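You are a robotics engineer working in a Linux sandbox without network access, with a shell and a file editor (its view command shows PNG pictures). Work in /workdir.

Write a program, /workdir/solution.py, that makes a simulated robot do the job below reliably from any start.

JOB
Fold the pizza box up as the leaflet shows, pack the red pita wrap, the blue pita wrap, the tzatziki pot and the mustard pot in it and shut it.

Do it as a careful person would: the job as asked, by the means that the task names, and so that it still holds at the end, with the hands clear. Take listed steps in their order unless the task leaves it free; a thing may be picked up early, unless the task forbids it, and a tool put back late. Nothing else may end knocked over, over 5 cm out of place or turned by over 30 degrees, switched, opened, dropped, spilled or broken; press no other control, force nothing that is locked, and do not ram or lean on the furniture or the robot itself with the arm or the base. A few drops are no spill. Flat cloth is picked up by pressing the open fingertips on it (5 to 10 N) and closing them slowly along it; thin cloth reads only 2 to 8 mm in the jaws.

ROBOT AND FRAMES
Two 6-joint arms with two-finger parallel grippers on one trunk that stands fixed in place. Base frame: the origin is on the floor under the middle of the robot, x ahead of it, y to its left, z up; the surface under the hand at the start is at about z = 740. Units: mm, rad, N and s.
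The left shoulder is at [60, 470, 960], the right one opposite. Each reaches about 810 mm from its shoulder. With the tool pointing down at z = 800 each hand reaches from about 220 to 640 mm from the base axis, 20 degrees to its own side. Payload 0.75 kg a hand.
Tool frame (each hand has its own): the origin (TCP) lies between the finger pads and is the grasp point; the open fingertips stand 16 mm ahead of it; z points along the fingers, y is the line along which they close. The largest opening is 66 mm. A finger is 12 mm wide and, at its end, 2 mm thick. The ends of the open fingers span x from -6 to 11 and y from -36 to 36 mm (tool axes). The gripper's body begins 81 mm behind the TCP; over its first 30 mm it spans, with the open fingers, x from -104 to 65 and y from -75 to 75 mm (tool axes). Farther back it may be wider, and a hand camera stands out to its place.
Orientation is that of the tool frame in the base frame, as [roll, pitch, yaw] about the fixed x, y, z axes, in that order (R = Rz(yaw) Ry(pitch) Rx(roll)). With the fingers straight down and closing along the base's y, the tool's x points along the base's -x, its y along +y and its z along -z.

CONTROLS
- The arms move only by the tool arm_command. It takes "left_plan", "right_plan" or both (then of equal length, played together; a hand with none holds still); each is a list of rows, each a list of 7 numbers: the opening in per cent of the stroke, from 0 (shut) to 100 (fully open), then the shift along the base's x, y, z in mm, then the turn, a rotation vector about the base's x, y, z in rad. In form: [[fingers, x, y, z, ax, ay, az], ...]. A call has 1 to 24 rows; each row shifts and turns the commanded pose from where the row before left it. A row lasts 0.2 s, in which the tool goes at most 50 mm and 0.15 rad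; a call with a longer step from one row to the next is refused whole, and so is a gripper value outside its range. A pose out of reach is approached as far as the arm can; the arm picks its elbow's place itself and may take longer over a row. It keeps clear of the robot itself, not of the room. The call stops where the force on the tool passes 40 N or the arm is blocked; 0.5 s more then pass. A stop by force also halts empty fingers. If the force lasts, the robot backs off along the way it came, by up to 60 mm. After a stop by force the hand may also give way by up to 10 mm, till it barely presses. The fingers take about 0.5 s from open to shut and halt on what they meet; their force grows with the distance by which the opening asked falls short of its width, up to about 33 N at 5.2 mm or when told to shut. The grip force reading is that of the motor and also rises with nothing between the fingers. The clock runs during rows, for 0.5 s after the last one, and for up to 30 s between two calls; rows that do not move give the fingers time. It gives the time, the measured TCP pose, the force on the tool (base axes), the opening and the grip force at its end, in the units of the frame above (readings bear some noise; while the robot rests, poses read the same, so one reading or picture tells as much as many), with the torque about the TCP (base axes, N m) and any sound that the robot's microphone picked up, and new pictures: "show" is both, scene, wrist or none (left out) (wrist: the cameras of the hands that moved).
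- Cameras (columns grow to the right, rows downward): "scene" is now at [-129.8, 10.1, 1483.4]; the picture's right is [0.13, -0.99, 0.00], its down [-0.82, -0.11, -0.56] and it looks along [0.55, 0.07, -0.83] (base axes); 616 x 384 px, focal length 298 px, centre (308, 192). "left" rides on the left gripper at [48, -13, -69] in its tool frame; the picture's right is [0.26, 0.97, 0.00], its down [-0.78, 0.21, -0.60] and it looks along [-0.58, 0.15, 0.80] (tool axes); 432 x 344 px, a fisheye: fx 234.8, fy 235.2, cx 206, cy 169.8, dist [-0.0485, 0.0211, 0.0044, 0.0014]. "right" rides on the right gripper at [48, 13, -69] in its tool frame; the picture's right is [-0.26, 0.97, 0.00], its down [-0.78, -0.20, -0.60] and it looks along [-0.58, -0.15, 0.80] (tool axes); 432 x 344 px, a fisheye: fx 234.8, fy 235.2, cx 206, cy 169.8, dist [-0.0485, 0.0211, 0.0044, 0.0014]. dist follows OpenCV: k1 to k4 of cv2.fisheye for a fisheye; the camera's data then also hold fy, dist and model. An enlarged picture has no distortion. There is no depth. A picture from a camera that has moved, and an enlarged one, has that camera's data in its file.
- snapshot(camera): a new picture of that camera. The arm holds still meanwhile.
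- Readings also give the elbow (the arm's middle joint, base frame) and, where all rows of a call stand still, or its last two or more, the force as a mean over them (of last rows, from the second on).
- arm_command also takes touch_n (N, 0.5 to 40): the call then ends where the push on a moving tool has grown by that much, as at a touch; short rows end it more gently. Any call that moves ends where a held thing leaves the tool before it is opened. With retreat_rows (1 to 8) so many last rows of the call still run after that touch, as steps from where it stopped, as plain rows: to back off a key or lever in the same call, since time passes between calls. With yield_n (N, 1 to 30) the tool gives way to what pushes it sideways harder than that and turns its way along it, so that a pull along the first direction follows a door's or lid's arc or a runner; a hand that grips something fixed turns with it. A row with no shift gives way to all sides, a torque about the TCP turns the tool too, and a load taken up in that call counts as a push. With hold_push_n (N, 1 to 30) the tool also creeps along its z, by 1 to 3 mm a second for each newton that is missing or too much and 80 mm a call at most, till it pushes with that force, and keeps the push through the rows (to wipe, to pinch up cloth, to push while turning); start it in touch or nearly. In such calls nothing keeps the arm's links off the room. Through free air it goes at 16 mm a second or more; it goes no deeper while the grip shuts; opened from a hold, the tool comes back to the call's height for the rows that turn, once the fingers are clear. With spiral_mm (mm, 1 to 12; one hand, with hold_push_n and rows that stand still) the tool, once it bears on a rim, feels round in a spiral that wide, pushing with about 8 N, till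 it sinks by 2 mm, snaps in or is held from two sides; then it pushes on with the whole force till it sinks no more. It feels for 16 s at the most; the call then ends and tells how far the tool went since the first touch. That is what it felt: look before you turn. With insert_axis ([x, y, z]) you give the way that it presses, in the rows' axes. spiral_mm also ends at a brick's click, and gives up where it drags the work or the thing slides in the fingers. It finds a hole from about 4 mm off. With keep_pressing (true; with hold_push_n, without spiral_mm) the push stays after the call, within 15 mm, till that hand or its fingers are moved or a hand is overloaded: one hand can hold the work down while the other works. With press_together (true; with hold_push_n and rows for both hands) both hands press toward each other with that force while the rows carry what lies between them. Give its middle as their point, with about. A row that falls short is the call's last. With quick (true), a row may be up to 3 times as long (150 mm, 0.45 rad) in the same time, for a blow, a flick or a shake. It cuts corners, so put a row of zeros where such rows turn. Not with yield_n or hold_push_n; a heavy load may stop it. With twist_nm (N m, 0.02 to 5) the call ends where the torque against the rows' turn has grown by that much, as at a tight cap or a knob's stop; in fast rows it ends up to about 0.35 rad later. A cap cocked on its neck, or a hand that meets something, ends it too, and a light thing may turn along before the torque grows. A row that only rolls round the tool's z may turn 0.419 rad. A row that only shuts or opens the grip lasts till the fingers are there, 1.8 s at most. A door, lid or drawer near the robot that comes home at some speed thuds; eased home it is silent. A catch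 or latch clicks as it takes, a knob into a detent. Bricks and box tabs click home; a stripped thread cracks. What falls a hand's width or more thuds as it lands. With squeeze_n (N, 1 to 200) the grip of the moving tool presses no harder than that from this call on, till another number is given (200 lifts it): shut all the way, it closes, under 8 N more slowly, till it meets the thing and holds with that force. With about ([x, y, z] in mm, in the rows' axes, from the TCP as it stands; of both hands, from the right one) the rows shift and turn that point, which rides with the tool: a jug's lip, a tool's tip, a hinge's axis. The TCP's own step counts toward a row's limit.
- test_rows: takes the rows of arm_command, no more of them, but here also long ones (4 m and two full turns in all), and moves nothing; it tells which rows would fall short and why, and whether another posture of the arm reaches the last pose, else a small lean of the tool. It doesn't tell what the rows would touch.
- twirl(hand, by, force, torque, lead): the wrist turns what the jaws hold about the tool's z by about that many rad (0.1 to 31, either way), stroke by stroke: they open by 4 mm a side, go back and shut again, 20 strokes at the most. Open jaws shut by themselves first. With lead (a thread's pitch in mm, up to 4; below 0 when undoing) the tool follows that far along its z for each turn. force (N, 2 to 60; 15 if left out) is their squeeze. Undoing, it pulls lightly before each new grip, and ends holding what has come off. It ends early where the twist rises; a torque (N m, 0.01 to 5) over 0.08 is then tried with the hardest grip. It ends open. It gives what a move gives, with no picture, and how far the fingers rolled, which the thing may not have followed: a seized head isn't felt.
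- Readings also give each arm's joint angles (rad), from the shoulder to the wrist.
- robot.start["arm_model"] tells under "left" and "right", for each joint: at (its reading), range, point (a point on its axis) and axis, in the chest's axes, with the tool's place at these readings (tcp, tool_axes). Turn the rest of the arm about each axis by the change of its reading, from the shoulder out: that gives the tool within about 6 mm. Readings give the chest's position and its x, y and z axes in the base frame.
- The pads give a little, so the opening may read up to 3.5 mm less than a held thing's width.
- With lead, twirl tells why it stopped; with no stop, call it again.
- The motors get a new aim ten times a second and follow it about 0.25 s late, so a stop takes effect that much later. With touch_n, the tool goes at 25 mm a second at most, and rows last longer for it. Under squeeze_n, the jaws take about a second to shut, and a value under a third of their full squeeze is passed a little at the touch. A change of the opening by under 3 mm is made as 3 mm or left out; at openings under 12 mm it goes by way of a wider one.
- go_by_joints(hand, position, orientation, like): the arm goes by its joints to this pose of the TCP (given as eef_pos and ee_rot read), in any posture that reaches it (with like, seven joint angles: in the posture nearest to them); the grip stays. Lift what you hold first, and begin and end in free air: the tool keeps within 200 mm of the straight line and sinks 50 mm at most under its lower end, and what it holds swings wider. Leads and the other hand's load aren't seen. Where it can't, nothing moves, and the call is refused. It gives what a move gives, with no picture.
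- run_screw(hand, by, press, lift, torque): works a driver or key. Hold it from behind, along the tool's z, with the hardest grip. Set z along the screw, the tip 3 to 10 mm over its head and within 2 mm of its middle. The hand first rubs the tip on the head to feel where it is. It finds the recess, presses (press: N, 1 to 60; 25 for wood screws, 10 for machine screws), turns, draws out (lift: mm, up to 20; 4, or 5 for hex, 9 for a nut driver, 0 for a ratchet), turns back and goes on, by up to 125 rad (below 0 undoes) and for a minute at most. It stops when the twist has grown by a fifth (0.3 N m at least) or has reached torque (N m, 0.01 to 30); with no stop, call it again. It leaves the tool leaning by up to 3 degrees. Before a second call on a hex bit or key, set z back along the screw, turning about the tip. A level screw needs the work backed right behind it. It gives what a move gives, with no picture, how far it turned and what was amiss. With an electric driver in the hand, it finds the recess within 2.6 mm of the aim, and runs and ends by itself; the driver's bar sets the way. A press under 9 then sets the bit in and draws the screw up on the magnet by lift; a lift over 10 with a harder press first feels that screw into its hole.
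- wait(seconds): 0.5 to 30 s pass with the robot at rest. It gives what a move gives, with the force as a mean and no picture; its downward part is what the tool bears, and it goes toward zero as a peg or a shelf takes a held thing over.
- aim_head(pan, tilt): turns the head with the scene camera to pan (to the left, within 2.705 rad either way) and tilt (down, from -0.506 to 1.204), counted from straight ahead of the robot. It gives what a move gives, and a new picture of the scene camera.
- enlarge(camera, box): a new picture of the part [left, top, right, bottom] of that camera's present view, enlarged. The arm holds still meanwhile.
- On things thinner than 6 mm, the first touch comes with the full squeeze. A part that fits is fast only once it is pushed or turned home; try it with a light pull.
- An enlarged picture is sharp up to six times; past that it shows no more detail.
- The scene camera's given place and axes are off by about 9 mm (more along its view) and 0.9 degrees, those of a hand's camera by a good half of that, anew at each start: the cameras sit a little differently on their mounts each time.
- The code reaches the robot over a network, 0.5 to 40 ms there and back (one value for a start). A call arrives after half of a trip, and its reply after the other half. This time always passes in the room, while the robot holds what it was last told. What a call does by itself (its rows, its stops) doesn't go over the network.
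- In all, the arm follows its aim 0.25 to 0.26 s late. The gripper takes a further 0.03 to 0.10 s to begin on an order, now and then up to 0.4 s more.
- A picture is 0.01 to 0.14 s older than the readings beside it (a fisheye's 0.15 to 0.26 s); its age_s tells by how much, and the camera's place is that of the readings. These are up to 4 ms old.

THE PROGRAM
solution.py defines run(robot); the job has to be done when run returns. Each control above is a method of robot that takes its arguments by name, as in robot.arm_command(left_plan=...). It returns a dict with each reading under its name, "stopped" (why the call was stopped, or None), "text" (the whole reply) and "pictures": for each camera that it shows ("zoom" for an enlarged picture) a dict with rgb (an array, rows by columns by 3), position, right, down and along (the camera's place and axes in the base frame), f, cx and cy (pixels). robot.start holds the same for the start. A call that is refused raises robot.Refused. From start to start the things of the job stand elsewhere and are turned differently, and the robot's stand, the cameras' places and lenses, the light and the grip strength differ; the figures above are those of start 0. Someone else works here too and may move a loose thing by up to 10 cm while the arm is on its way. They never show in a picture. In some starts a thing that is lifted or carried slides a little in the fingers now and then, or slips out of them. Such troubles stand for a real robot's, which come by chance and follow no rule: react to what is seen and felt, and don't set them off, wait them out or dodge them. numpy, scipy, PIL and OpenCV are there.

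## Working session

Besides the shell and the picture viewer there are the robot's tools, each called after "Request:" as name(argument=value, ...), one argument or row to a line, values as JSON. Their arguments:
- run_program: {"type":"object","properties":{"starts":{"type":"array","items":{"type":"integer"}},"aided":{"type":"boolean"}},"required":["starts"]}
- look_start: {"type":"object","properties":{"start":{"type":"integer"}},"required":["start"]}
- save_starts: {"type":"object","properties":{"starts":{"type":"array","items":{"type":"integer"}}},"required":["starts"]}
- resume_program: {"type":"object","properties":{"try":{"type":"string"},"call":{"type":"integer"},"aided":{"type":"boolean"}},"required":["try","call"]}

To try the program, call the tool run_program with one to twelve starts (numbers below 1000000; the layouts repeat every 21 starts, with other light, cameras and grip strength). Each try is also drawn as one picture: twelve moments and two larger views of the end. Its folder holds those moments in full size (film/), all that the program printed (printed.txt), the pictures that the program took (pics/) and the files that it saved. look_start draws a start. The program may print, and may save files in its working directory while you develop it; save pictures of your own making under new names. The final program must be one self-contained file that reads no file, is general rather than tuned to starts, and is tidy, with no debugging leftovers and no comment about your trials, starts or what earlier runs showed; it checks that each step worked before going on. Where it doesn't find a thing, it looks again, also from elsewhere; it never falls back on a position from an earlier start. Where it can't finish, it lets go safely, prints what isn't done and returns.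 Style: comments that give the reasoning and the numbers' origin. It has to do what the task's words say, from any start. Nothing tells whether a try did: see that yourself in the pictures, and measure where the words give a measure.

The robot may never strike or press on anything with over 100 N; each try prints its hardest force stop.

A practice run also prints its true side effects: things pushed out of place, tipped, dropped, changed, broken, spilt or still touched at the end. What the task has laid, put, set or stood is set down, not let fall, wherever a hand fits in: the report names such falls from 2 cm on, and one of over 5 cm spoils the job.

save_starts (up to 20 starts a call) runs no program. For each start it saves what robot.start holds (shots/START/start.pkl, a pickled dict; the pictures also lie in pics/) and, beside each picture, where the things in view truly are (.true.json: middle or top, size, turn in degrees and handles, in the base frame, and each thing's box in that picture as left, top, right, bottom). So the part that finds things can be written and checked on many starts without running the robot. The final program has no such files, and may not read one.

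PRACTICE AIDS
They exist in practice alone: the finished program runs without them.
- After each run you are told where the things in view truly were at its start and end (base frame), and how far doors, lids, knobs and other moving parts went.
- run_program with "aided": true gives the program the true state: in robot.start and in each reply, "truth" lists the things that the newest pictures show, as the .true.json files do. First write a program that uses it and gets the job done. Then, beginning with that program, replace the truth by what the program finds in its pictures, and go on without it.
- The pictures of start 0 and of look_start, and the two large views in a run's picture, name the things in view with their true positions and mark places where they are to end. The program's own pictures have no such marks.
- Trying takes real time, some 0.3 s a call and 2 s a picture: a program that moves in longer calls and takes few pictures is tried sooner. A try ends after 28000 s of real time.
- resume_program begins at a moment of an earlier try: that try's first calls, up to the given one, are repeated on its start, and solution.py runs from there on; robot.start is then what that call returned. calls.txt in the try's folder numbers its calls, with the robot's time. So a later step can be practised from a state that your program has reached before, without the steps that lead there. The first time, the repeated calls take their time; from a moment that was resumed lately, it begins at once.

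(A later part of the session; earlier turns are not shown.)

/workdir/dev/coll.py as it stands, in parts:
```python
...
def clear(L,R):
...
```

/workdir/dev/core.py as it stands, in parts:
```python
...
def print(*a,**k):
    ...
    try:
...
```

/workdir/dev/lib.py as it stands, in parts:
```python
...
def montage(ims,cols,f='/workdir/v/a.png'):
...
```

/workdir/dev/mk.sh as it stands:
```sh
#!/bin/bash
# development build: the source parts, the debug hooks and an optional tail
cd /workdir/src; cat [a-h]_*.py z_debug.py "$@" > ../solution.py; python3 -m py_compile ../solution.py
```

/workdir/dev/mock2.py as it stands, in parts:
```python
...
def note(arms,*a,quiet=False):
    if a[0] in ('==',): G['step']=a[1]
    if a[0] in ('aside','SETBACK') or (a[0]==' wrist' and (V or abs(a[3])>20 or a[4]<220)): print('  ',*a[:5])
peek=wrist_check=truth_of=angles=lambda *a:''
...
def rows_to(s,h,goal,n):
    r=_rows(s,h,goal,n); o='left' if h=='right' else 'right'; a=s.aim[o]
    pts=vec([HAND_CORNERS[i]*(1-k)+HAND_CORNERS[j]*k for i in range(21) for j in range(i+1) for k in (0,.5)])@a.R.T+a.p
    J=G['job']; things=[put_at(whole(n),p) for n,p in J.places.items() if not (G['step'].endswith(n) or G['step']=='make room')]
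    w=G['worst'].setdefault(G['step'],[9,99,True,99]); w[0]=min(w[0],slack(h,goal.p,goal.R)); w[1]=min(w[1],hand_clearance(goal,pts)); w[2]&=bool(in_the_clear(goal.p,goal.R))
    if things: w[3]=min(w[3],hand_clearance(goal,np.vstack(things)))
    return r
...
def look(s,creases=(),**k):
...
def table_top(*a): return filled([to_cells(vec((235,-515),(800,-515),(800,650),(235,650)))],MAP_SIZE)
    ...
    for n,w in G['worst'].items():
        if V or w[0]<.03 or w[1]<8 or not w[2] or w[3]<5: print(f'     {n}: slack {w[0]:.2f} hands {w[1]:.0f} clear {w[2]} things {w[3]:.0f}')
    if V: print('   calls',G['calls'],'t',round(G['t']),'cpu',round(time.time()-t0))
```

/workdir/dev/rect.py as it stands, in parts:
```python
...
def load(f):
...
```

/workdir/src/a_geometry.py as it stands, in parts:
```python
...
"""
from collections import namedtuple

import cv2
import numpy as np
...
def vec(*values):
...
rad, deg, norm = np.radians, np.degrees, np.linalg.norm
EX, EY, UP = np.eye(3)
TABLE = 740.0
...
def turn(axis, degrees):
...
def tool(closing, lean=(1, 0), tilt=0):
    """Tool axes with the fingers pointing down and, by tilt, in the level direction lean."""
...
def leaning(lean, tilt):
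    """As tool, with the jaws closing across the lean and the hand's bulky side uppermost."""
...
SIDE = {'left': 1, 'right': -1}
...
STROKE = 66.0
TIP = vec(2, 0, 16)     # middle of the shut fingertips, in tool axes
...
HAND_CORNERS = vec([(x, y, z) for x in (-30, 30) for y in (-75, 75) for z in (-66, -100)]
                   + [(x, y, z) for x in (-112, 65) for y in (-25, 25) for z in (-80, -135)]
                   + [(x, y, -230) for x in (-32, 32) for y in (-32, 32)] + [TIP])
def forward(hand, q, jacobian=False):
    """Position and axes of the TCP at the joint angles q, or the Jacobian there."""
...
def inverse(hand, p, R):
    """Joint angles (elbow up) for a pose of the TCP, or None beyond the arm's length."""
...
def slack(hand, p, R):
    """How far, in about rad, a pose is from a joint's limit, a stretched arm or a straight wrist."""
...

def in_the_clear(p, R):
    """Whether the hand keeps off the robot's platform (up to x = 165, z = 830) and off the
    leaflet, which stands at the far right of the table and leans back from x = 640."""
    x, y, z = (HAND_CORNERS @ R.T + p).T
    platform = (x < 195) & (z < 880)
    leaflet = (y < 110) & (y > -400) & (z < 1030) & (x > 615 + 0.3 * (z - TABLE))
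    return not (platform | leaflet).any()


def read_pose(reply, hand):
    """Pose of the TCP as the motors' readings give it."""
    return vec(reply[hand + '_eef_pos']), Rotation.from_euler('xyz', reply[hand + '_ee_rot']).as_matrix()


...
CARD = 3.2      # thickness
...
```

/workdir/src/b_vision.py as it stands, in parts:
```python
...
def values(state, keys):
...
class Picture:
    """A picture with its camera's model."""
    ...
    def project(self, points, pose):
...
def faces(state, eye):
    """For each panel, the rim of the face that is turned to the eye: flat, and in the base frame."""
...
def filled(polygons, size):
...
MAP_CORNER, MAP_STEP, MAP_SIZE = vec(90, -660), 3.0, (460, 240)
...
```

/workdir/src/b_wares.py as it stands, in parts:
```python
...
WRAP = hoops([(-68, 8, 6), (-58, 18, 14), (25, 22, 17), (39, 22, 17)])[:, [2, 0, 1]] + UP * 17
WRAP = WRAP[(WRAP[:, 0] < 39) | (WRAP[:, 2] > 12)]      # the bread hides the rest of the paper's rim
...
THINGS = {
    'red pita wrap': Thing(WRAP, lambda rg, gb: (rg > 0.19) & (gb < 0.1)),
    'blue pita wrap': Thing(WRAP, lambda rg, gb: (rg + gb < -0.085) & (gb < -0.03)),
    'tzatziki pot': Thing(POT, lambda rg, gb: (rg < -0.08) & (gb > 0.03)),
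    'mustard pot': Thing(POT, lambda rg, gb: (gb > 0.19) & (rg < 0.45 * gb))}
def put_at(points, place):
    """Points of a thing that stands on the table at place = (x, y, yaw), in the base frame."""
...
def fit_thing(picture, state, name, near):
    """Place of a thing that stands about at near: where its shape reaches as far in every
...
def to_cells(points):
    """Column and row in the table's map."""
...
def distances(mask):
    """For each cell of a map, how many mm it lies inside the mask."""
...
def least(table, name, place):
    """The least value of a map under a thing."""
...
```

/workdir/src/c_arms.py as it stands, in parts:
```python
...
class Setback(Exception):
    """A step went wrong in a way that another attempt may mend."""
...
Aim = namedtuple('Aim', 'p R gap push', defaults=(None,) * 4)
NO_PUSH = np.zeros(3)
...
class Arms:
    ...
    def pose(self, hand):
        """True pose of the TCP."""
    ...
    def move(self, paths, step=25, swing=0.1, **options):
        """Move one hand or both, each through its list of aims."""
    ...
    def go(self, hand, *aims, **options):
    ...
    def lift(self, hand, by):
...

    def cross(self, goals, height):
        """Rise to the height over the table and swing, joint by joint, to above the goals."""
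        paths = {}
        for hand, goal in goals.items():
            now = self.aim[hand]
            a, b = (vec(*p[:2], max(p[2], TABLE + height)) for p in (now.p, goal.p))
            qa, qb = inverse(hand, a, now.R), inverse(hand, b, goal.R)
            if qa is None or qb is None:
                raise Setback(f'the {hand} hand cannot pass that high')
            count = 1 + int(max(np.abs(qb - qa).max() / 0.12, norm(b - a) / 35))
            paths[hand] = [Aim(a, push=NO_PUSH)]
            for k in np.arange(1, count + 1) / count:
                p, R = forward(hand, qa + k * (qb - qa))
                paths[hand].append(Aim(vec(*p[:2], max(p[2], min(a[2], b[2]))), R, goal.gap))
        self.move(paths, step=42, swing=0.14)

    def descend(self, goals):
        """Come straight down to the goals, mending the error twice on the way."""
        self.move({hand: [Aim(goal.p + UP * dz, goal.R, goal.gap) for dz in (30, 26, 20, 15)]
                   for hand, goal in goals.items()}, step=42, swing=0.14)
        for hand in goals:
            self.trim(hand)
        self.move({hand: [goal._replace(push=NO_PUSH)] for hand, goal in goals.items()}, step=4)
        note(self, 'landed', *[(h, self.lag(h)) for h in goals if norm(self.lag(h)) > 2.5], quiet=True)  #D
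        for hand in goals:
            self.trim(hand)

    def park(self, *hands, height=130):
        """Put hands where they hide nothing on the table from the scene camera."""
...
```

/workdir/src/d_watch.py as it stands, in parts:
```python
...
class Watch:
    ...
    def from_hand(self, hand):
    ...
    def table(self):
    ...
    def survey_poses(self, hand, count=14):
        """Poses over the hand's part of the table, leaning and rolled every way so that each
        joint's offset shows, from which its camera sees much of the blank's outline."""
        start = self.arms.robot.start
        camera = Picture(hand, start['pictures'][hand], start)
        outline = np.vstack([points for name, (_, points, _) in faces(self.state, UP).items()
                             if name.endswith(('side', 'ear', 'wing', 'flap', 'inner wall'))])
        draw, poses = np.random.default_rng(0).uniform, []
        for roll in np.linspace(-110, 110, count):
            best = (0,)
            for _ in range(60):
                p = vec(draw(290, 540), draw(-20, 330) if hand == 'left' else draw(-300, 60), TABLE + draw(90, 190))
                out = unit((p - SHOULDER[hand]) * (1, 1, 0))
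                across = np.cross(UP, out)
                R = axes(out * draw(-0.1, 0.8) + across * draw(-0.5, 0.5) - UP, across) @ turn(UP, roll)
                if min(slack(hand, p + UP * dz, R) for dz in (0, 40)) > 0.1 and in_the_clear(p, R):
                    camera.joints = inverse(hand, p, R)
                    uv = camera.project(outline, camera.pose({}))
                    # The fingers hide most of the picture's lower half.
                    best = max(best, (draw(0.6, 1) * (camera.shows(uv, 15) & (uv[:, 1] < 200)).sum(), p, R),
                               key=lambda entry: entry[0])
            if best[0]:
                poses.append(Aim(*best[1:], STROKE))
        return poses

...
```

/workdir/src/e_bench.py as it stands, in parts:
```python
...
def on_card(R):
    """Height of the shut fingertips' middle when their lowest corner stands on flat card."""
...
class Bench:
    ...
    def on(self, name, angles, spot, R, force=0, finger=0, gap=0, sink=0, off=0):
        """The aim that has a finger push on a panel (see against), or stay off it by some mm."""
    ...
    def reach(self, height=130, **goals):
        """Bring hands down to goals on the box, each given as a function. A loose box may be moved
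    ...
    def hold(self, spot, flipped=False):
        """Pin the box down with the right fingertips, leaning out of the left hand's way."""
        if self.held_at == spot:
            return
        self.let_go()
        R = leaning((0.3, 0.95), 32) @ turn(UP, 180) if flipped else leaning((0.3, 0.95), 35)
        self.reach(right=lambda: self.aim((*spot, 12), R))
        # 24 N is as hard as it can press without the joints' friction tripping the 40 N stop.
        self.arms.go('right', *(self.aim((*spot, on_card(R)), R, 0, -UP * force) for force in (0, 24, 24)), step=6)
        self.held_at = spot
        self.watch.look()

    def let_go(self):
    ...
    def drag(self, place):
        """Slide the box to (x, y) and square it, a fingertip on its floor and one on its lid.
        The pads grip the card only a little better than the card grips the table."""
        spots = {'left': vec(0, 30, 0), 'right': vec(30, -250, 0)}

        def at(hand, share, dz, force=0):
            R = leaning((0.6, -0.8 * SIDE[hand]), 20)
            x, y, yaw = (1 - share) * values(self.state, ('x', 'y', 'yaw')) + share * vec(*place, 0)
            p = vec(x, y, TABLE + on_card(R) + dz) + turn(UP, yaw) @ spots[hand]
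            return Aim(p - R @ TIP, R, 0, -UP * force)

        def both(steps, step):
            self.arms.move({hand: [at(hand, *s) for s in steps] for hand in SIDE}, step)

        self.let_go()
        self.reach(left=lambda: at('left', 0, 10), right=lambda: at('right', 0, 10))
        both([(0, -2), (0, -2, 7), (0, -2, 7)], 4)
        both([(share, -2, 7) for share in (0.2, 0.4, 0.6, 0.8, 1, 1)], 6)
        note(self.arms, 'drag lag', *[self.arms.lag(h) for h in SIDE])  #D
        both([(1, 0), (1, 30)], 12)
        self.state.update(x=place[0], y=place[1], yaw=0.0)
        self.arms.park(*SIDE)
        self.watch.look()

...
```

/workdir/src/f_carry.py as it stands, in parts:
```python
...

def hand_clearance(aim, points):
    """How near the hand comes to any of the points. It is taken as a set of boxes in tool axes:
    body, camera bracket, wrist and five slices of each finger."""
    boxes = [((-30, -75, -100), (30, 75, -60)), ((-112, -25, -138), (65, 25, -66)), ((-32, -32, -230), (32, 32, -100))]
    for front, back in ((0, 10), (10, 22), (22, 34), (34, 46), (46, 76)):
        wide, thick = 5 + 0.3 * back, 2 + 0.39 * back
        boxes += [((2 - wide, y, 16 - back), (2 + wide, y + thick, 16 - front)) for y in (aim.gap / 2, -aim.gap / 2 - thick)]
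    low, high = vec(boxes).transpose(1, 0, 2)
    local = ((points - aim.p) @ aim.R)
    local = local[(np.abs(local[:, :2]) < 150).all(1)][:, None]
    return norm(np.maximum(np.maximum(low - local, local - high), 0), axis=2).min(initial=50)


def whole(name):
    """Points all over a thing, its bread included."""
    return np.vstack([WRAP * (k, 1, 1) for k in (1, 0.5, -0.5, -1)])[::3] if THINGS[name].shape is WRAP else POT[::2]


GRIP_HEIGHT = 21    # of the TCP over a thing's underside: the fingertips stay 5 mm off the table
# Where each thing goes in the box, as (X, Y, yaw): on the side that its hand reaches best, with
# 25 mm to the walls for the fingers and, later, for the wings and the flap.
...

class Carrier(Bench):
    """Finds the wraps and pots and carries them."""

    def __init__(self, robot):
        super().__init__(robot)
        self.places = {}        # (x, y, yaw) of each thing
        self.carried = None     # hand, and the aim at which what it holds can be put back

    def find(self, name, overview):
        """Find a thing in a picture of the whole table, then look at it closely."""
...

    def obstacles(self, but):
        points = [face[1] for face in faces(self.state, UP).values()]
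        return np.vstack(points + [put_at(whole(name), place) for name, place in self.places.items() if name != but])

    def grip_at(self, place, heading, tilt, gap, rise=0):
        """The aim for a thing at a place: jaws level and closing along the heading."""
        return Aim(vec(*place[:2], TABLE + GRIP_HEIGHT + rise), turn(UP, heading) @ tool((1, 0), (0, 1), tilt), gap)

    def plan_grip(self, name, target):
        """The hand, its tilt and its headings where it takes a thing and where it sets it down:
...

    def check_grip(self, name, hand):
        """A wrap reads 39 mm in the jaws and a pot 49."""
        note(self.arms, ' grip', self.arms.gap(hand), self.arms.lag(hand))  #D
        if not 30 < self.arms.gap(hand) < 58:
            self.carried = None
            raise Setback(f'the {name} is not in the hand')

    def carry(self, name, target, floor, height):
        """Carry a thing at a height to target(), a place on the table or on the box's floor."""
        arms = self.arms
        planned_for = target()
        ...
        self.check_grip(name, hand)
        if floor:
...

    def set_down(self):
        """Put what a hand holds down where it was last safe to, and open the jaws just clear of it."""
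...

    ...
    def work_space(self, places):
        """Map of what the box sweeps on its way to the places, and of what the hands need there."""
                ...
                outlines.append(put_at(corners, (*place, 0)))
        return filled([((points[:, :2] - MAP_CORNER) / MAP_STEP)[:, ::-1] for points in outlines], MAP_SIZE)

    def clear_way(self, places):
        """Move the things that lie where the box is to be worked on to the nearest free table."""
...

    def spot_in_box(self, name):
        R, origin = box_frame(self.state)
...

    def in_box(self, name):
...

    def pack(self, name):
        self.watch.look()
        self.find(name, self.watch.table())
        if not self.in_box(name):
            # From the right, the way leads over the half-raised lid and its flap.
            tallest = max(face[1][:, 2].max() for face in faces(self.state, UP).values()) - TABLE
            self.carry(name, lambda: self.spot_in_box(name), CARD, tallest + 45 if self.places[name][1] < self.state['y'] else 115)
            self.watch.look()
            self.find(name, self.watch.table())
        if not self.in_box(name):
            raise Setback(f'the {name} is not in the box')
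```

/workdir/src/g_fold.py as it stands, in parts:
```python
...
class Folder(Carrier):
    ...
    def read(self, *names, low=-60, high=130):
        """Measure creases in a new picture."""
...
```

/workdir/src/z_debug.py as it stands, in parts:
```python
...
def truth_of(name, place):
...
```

```bash
cd /workdir && cat > /tmp/t5.py <<'E'
exec(open('/workdir/dev/lib.py').read())
ims=[]
for k in (19,11,13,18,1,10):
    S=pickle.load(open(f'/workdir/shots/{k}/start.pkl','rb')); p=Picture('scene',S['pictures']['scene']); im=cv2.resize(p.data['rgb'],None,fx=1.6,fy=1.6,interpolation=cv2.INTER_CUBIC)
    for x in (615,700):
        for y in (110,0,-330,-400):
            uv=p.project(vec(x,y,740),p.pose({}))*1.6; cv2.circle(im,tuple(int(v) for v in uv),2,(255,0,255),-1)
    ims.append(im[20:330,380:960])
montage(ims,2)
E
python3 /tmp/t5.py
```

```text
(no output)
```

View /workdir/v/a.png

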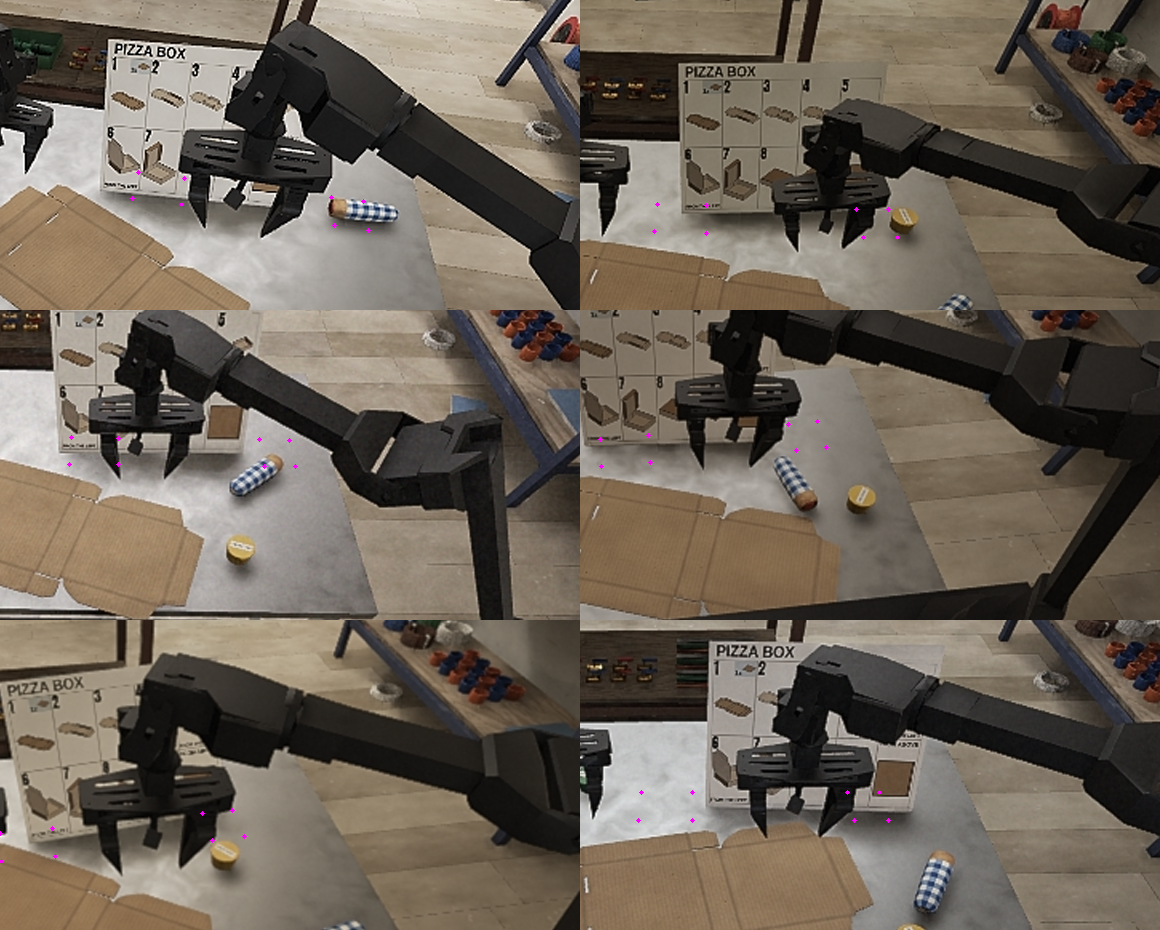

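```bash
cd /workdir && python3 - <<'E'
s=open('src/a_geometry.py').read()
a=s.index("def in_the_clear"); b=s.index("def read_pose")
s=s[:a]+'''def surroundings(p, R):
    """By how much the hand keeps off the robot's platform, which reaches to x = 165 and z = 830,
    and off the strip along the table's back in which the leaflet stands, leaning backwards."""
    x, y, z = (HAND_CORNERS @ R.T + p).T
    return (np.maximum(x - 195, z - 880).min(),
            np.max([615 + 0.3 * (z - TABLE) - x, y - 200, -480 - y, z - 1030], 0).min())


'''+s[b:]
open('src/a_geometry.py','w').write(s)
s=open('src/d_watch.py').read()
s=s.replace("and in_the_clear(p, R):","and min(surroundings(p, R)) > 0:")
open('src/d_watch.py','w').write(s)
s=open('src/c_arms.py').read()
a=s.index("    def cross("); b=s.index("    def descend")
s=s[:a]+'''    def cross(self, goals, height, arrive=None):
        """Rise to the height over the table and go straight to above the goals, arriving at the
        same height or at another. The hand turns as its joints allow, not the shortest way."""
        paths = {}
        for hand, goal in goals.items():
            now = self.aim[hand]
            a, b = (vec(*p[:2], max(p[2], TABLE + z)) for p, z in ((now.p, height), (goal.p, arrive or height)))
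            qa, qb = inverse(hand, a, now.R), inverse(hand, b, goal.R)
            if qa is None or qb is None:
                raise Setback(f'the {hand} hand cannot pass that high')
            count = 1 + int(max(np.abs(qb - qa).max() / 0.12, norm(b - a) / 35))
            paths[hand] = [Aim(a, push=NO_PUSH)] + [Aim(a + k * (b - a), forward(hand, qa + k * (qb - qa))[1], goal.gap)
                                                    for k in np.arange(1, count + 1) / count]
        self.move(paths, step=42, swing=0.14)

'''+s[b:]
open('src/c_arms.py','w').write(s)

s=open('src/e_bench.py').read()
a=s.index("        spots = {'left': vec(0, 30, 0)"); b=s.index("        def both(steps")
s=s[:a]+'''        spots = {'left': [(0, 30), (0, -20)], 'right': [(30, -250), (0, -320), (70, -220)]}

        def at(hand, share, dz, force=0, touch=None):
            spot, R = touch or touches[hand]
            x, y, yaw = (1 - share) * values(self.state, ('x', 'y', 'yaw')) + share * vec(*place, 0)
            p = vec(x, y, TABLE + on_card(R) + dz) + turn(UP, yaw) @ (*spot, 0)
            return Aim(p - R @ TIP, R, 0, -UP * force)

        def ease(hand, touch):
            aims = [at(hand, share, dz, 0, touch) for share in (0, 1) for dz in (0, 120)]
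            return min(0.12, *(min(slack(hand, a.p, a.R), surroundings(a.p, a.R)[0] / 100) for a in aims))

'''+s[b:]
s=s.replace('''        self.let_go()
        self.reach(left=lambda: at('left', 0, 10)''','''        touches = {hand: max(((spot, leaning((ahead, -0.8 * SIDE[hand]), tilt)) for tilt in (20, 10, 30)
                              for ahead in (0.6, 0) for spot in spots[hand]), key=lambda touch: ease(hand, touch))
                   for hand in SIDE}
        self.reach(left=lambda: at('left', 0, 10)''')
open('src/e_bench.py','w').write(s)

s=open('src/f_carry.py').read()
a=s.index("    def grip_at("); b=s.index("    def check_grip")
s=s[:a]+'''    def plan_grip(self, name, target, arrive):
        """How best to take a thing and set it down at the target: the hand as upright as the arm
        allows, with room all round. None if there is no way."""
        wrap, obstacles = THINGS[name].shape is WRAP, self.obstacles(name)

        def best(hand, lean, place, gap, height, least_room):
            options = []
            for heading in place[2] + (vec(90, 270) if wrap else np.arange(0, 360, 15)):
                aim = grip_at(place, heading, lean, gap)
                free = min(slack(hand, vec(*aim.p[:2], z), aim.R) for z in (aim.p[2], TABLE + height))
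                platform, leaflet = surroundings(aim.p, aim.R)
                room = hand_clearance(aim, obstacles) if free > 0.05 and platform > 0 else -1
                if room >= least_room:
                    ease = 400 * min(free, 0.12) + 10 * min(free, 0.5) + 8 * min(room, 6) + min(room, 25)
                    options.append((ease + min(leaflet, 0), heading))
            return max(options, default=None)

        plans = []
        for hand, tilt, roll in product(SIDE, range(-45, 46, 5), range(-20, 21, 5) if wrap else [0]):
            take = best(hand, (tilt, roll), self.places[name], opening(roll), 100, 0)
            put = take and best(hand, (tilt, roll), target, 48 if wrap else 58, arrive, 1.5)
            if put:
                plans.append(Grip(take[0] + put[0] - abs(tilt) - 4 * abs(roll), hand, (tilt, roll), take[1], put[1]))
        return max(plans, default=None)

    def take(self, name, target, arrive):
        """Pick a thing up in a grip that suits the target, and give that grip."""
        arms, wrap = self.arms, THINGS[name].shape is WRAP
        for _ in range(3):
            planned_for, grip = self.places[name], self.plan_grip(name, target, arrive)
            if grip is None:
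                raise Setback(f'no hand can carry the {name} there')
            # From just above it, the hand's own camera tells best where it is now.
            hand, gap = grip.hand, opening(grip.lean[1])
            hover = grip_at(planned_for, grip.taking, grip.lean, gap, 60)
            arms.cross({hand: hover}, 100, 100 if self.tallest() < 70 else 190)
            arms.go(hand, hover, Aim(), Aim())
            place, share = fit_thing(self.watch.from_hand(hand), self.state, name, planned_for)
            note(arms, ' wrist', name, hand, grip.lean, float(grip.score), place if place is None else place - planned_for, float(share), truth_of(name, place))  #D
            if place is None or share < 0.5:
                raise Setback(f'the {name} is not under the hand')
            self.places[name] = place
            twist = (place[2] - planned_for[2] + 90) % 180 - 90 if wrap else 0
            if norm(place[:2] - planned_for[:2]) < 18 and abs(twist) < 12:
                break
        else:
            raise Setback(f'the {name} does not stay where it was seen')
        down = grip_at(place, grip.taking + twist, grip.lean, gap)
        arms.descend({hand: down._replace(p=down.p + UP * 24)})
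        arms.go(hand, down, step=6)
        self.carried = hand, down
        # Bread keeps a dent from 7 N on, and the pots are thin-walled.
        arms.go(hand, *[Aim(gap=0)] * 9, squeeze_n=4 if wrap else 6)
        arms.lift(hand, 25)
        self.check_grip(name, hand)
        return grip

'''+s[b:]
a=s.index("    def carry("); b=s.index("    def set_down")
s=s[:a]+'''    def carry(self, name, target, floor):
        """Carry a thing to target(), a place on the table (floor 0) or on the box's floor."""
        arms, planned_for, arrive = self.arms, target(), 110 if floor else 85
        grip = self.take(name, planned_for, arrive)
        hand, above = grip.hand, grip_at(planned_for, grip.putting, grip.lean, 0)
        # From the right, the way into the box leads over the half-raised lid and its flap.
        height = self.tallest() + 55 if floor and self.places[name][1] < self.state['y'] - 150 else arrive
        if height > arrive and slack(hand, vec(*arms.aim[hand].p[:2], TABLE + height), arms.aim[hand].R) < 0.05:
            arms.go(hand, Aim(arms.aim[hand].p + 60 * UP), Aim(arms.aim[hand].p + 60 * (UP - EX)))
        arms.cross({hand: above}, height, arrive)
        self.check_grip(name, hand)
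        if floor:
            self.watch.look()
        place = target()
        down = grip_at(place, grip.putting + place[2] - planned_for[2], grip.lean, 0, floor)
        arms.go(hand, down._replace(p=vec(*down.p[:2], arms.aim[hand].p[2])))
        arms.descend({hand: down._replace(p=down.p + UP * 40)})
        self.check_grip(name, hand)
        self.carried = hand, down
        self.set_down()
        self.places[name] = place
        arms.park(hand, height=arrive)

'''+s[b:]
s=s.replace('''class Carrier(Bench):''','''# A way to carry a thing: the hand, its lean, and the heading of its jaws at either end.
Grip = namedtuple('Grip', 'score hand lean taking putting')


def opening(roll):
    """Rolled jaws open less, so that the lower finger need not go below the table."""
    return 56 if roll else STROKE


def grip_at(place, heading, lean, gap, rise=0):
    """The aim for a thing at a place. The hand leans by (tilt, roll): about the line along which
    the jaws close, and about the thing's length. The lower fingertip stays off the table."""
    R = turn(UP, heading) @ turn(EY, lean[1]) @ tool((1, 0), (0, 1), lean[0])
    back = max(4, (16 * -R[2, 2] + 30 * abs(R[2, 1]) - 15.5) / -R[2, 2])
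    return Aim(vec(*place[:2], TABLE + 17 + rise) - back * R[:, 2], R, gap)


class Carrier(Bench):''')
s=s.replace("GRIP_HEIGHT = 21    # of the TCP over a thing's underside: the fingertips stay 5 mm off the table\n","")
s=s.replace('''    def obstacles(self, but):
        points = [face[1] for face in faces(self.state, UP).values()]
''','''    def tallest(self):
        return max(face[1][:, 2].max() for face in faces(self.state, UP).values()) - TABLE

    def obstacles(self, but):
        points = [face[1][face[1][:, 2] > TABLE + 5] for face in faces(self.state, UP).values()]
''')
a=s.index("    def clear_way("); b=s.index("    def spot_in_box")
s=s[:a]+'''    def set_aside(self, name, overview, free):
        """Move a thing to the nearest bare table in easy reach. free tells, as a map, how far it is
        to what has to stay clear."""
        others = filled([cv2.convexHull(to_cells(put_at(whole(other), place)).astype(np.float32))[:, 0]
                         for other, place in self.places.items() if other != name], MAP_SIZE)
        room = np.min([free - 25, distances(table_top(overview, self.state)) - 25, distances(1 - others) - 35], 0)
        x, y, _ = self.places[name]
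        targets = product(range(290, 590, 20), range(-500, 601, 15), (0, 45, 90, 135) if THINGS[name].shape is WRAP else [0])
        targets = [t for t in sorted(targets, key=lambda t: np.hypot(t[0] - x, t[1] - y)) if least(room, name, t) > 0]
        target = next((vec(t) for t in targets[:60:4] if self.plan_grip(name, t, 85)), None)
        if target is None:
            raise Setback(f'there is no room for the {name}')
        note(self.arms, 'aside', name, self.places[name], target)  #D
        self.carry(name, lambda: target, 0)

    def clear_way(self, places):
        """Move the things that lie where the box is to be worked on."""
        overview = self.watch.table()
        for name in THINGS:
            self.find(name, overview)
        free = distances(1 - self.work_space(places))
        for name in THINGS:
            if least(free, name, self.places[name]) < 12:
                self.set_aside(name, overview, free)

'''+s[b:]
a=s.index("    def pack(")
s=s[:a]+'''    def pack(self, name):
        self.watch.look()
        overview = self.watch.table()
        self.find(name, overview)
        if not self.in_box(name):
            if not self.plan_grip(name, self.spot_in_box(name), 110):
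                # It lies so awkwardly that it takes a second grip.
                self.set_aside(name, overview, distances(1 - self.work_space([values(self.state, ('x', 'y'))])))
            self.carry(name, lambda: self.spot_in_box(name), CARD)
            self.watch.look()
            self.find(name, self.watch.table())
        if not self.in_box(name):
            raise Setback(f'the {name} is not in the box')
'''
s=s.replace("return filled([((points[:, :2] - MAP_CORNER) / MAP_STEP)[:, ::-1] for points in outlines], MAP_SIZE)","return filled([to_cells(points) for points in outlines], MAP_SIZE)")
open('src/f_carry.py','w').write(s)
s=open('src/a_geometry.py').read()
s=s.replace("from collections import namedtuple\n","from collections import namedtuple\nfrom itertools import product\n")
open('src/a_geometry.py','w').write(s)
s=open('dev/mock2.py').read()
s=s.replace("bool(in_the_clear(goal.p,goal.R))","bool(min(surroundings(goal.p,goal.R))>0)").replace("if a[0] in ('aside','SETBACK') or (a[0]==' wrist' and (V or abs(a[3])>20 or a[4]<220)): print('  ',*a[:5])","if a[0]=='SETBACK' or (V and a[0]=='aside') or (a[0]==' wrist' and (V or abs(a[3][0])>25 or a[3][1] or a[4]<150)): print('  ',*a[:5])")
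s=s.replace("w[0]<.03 or w[1]<8 or not w[2] or w[3]<5","w[0]<.02 or w[1]<8 or not w[2] or w[3]<2")
open('dev/mock2.py','w').write(s)
E
cat > dev/mockall.sh <<'E'
cd /workdir; (python3 dev/mock2.py "range(0,11)" > /tmp/m1 2>&1 & python3 dev/mock2.py "range(11,21)" > /tmp/m2 2>&1; wait); cat /tmp/m1 /tmp/m2 | uniq | sed -e 's/ pita wrap//g; s/ pot//g; s/\(\.[0-9]\)[0-9]\{4,\}/\1/; s/ hands 50//; s/ clear True//; s/ things 50//' | tr -s ' ' | tr '\n' ';' | sed 's/;\([0-9]\)/\n\1/g' | cut -c1-330
E
dev/mk.sh; python3 dev/mock2.py "[4]" v | grep -v "lift\|fold"
```

```text
4
   aside blue pita wrap [ 507. -371.  -71.] [ 510. -380.    0.]
    wrist blue pita wrap right (0, 0) 252.0
   aside tzatziki pot [343. 400. -48.] [290. 430.   0.]
    wrist tzatziki pot left (0, 0) 246.62036456709197
   aside mustard pot [ 379. -352.  -42.] [ 370. -395.    0.]
    wrist mustard pot right (0, 0) 249.24743689796472
    wrist red pita wrap left (0, 10) 193.3183899729079
    wrist blue pita wrap right (-30, -15) 96.11285063925234
    wrist tzatziki pot left (-15, 0) 193.14169601332947
    wrist mustard pot right (-30, 0) 177.30650186422167
     start: slack 0.14 hands 50 clear True things 99
     make room: slack 0.18 hands 50 clear True things 99
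     raise the front wall: slack 0.10 hands 24 clear True things 31
     roll the front wall over: slack 0.10 hands 29 clear True things 50
     latch the tabs: slack 0.71 hands 50 clear True things 50
     lower the tray: slack 0.18 hands 50 clear True things 50
     pack the red pita wrap: slack 0.32 hands 50 clear True things 50
     pack the blue pita wrap: slack 0.03 hands 50 clear True things 18
     pack the tzatziki pot: slack 0.42 hands 50 clear True things 5
     pack the mustard pot: slack 0.13 hands 50 clear True things 7
     shut the lid: slack 0.03 hands 46 clear True things 12
   calls 437 t 1041 cpu 11
```

```bash
cd /workdir && python3 - <<'E'
s=open('src/f_carry.py').read()
a=s.index("def hand_clearance"); b=s.index("def whole")
s=s[:a]+'''# The gripper's body, its camera bracket and the wrist as boxes in tool axes: low and high corners.
HAND_BOXES = vec([(-30, -75, -100), (-112, -25, -138), (-32, -32, -230)], [(30, 75, -60), (65, 25, -66), (32, 32, -100)])


def hand_clearance(aim, points):
    """About how near the hand, with its two wedge-shaped fingers, comes to any of the points."""
    local = (points - aim.p) @ aim.R
    body = np.maximum(HAND_BOXES[0] - local[:, None], local[:, None] - HAND_BOXES[1]).max(2).min(1)
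    x, y, back = np.abs(local[:, 0] - 2), np.abs(local[:, 1]) - aim.gap / 2, 16 - local[:, 2]
    fingers = np.max([x - 5 - 0.3 * back, -y, y - 2 - 0.39 * back, -back, back - 76], 0)
    return max(np.minimum(body, fingers).min(initial=50), 0)


'''+s[b:]
s=s.replace("- 4 * abs(roll)","- 8 * abs(roll)").replace("400 * min(free, 0.12)","400 * min(free, 0.1)")
open('src/f_carry.py','w').write(s)
E
dev/mk.sh; python3 dev/mock2.py "[4]" v | grep "wrist\|pack"; bash dev/mockall.sh
```

```text
    wrist blue pita wrap right (0, 0) 236.0
    wrist tzatziki pot left (0, 0) 230.62036456709197
    wrist mustard pot right (0, 0) 233.24743689796472
    wrist red pita wrap left (0, 0) 185.04714786158058
    wrist blue pita wrap right (-20, 0) 149.35383985012294
    wrist tzatziki pot left (0, 0) 216.64380998747146
    wrist mustard pot right (-30, 0) 184.398969455601
     pack the red pita wrap: slack 0.15 hands 50 clear True things 50
     pack the blue pita wrap: slack 0.10 hands 50 clear True things 35
     pack the tzatziki pot: slack 0.18 hands 50 clear True things 21
     pack the mustard pot: slack 0.13 hands 50 clear True things 10
0; wrist red left (10, -15) 93.1; wrist mustard right (-30, 0) 183.2
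1; wrist red left (-25, -15) 49.5; wrist mustard right (-30, 0) 184.3; make room: slack 0.09 clear False things 99
2; wrist red left (0, -20) 67.5; wrist mustard right (-30, 0) 184.3; pack the red: slack 0.01
3; wrist mustard right (-30, 0) 183.8
4; wrist blue right (-20, 0) 149.3; wrist mustard right (-30, 0) 184.3
5; wrist mustard right (-30, 0) 183.8
6; wrist mustard right (-30, 0) 184.3
7; wrist mustard right (-30, 0) 183.1; make room: slack 0.09 clear False things 99
8; wrist blue right (20, 0) 145.4; wrist mustard right (-30, 0) 184.3
9; wrist mustard right (-30, 0) 183.2
10; wrist tzatziki left (45, 0) 178.0; wrist mustard right (-30, 0) 183.2; pack the tzatziki: slack 0.12 clear False things 21
11; wrist mustard right (-30, 0) 144.6; pack the mustard: slack 0.11 clear False things 10
12; wrist red left (10, 5) 159.9; wrist mustard right (-30, 0) 183.6
13; wrist mustard right (-30, 0) 184.3
14; wrist mustard right (-30, 0) 184.3
15; wrist mustard right (-30, 0) 183.2
16; wrist mustard right (-30, 0) 183.2
17; wrist mustard right (-30, 0) 184.3
18; wrist mustard right (-30, 0) 184.3
19; wrist blue right (-30, -20) -95.8; wrist mustard right (-30, 0) 183.8; pack the blue: slack -0.03 clear False things 10
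20; wrist mustard right (-30, 0) 183.2;
```

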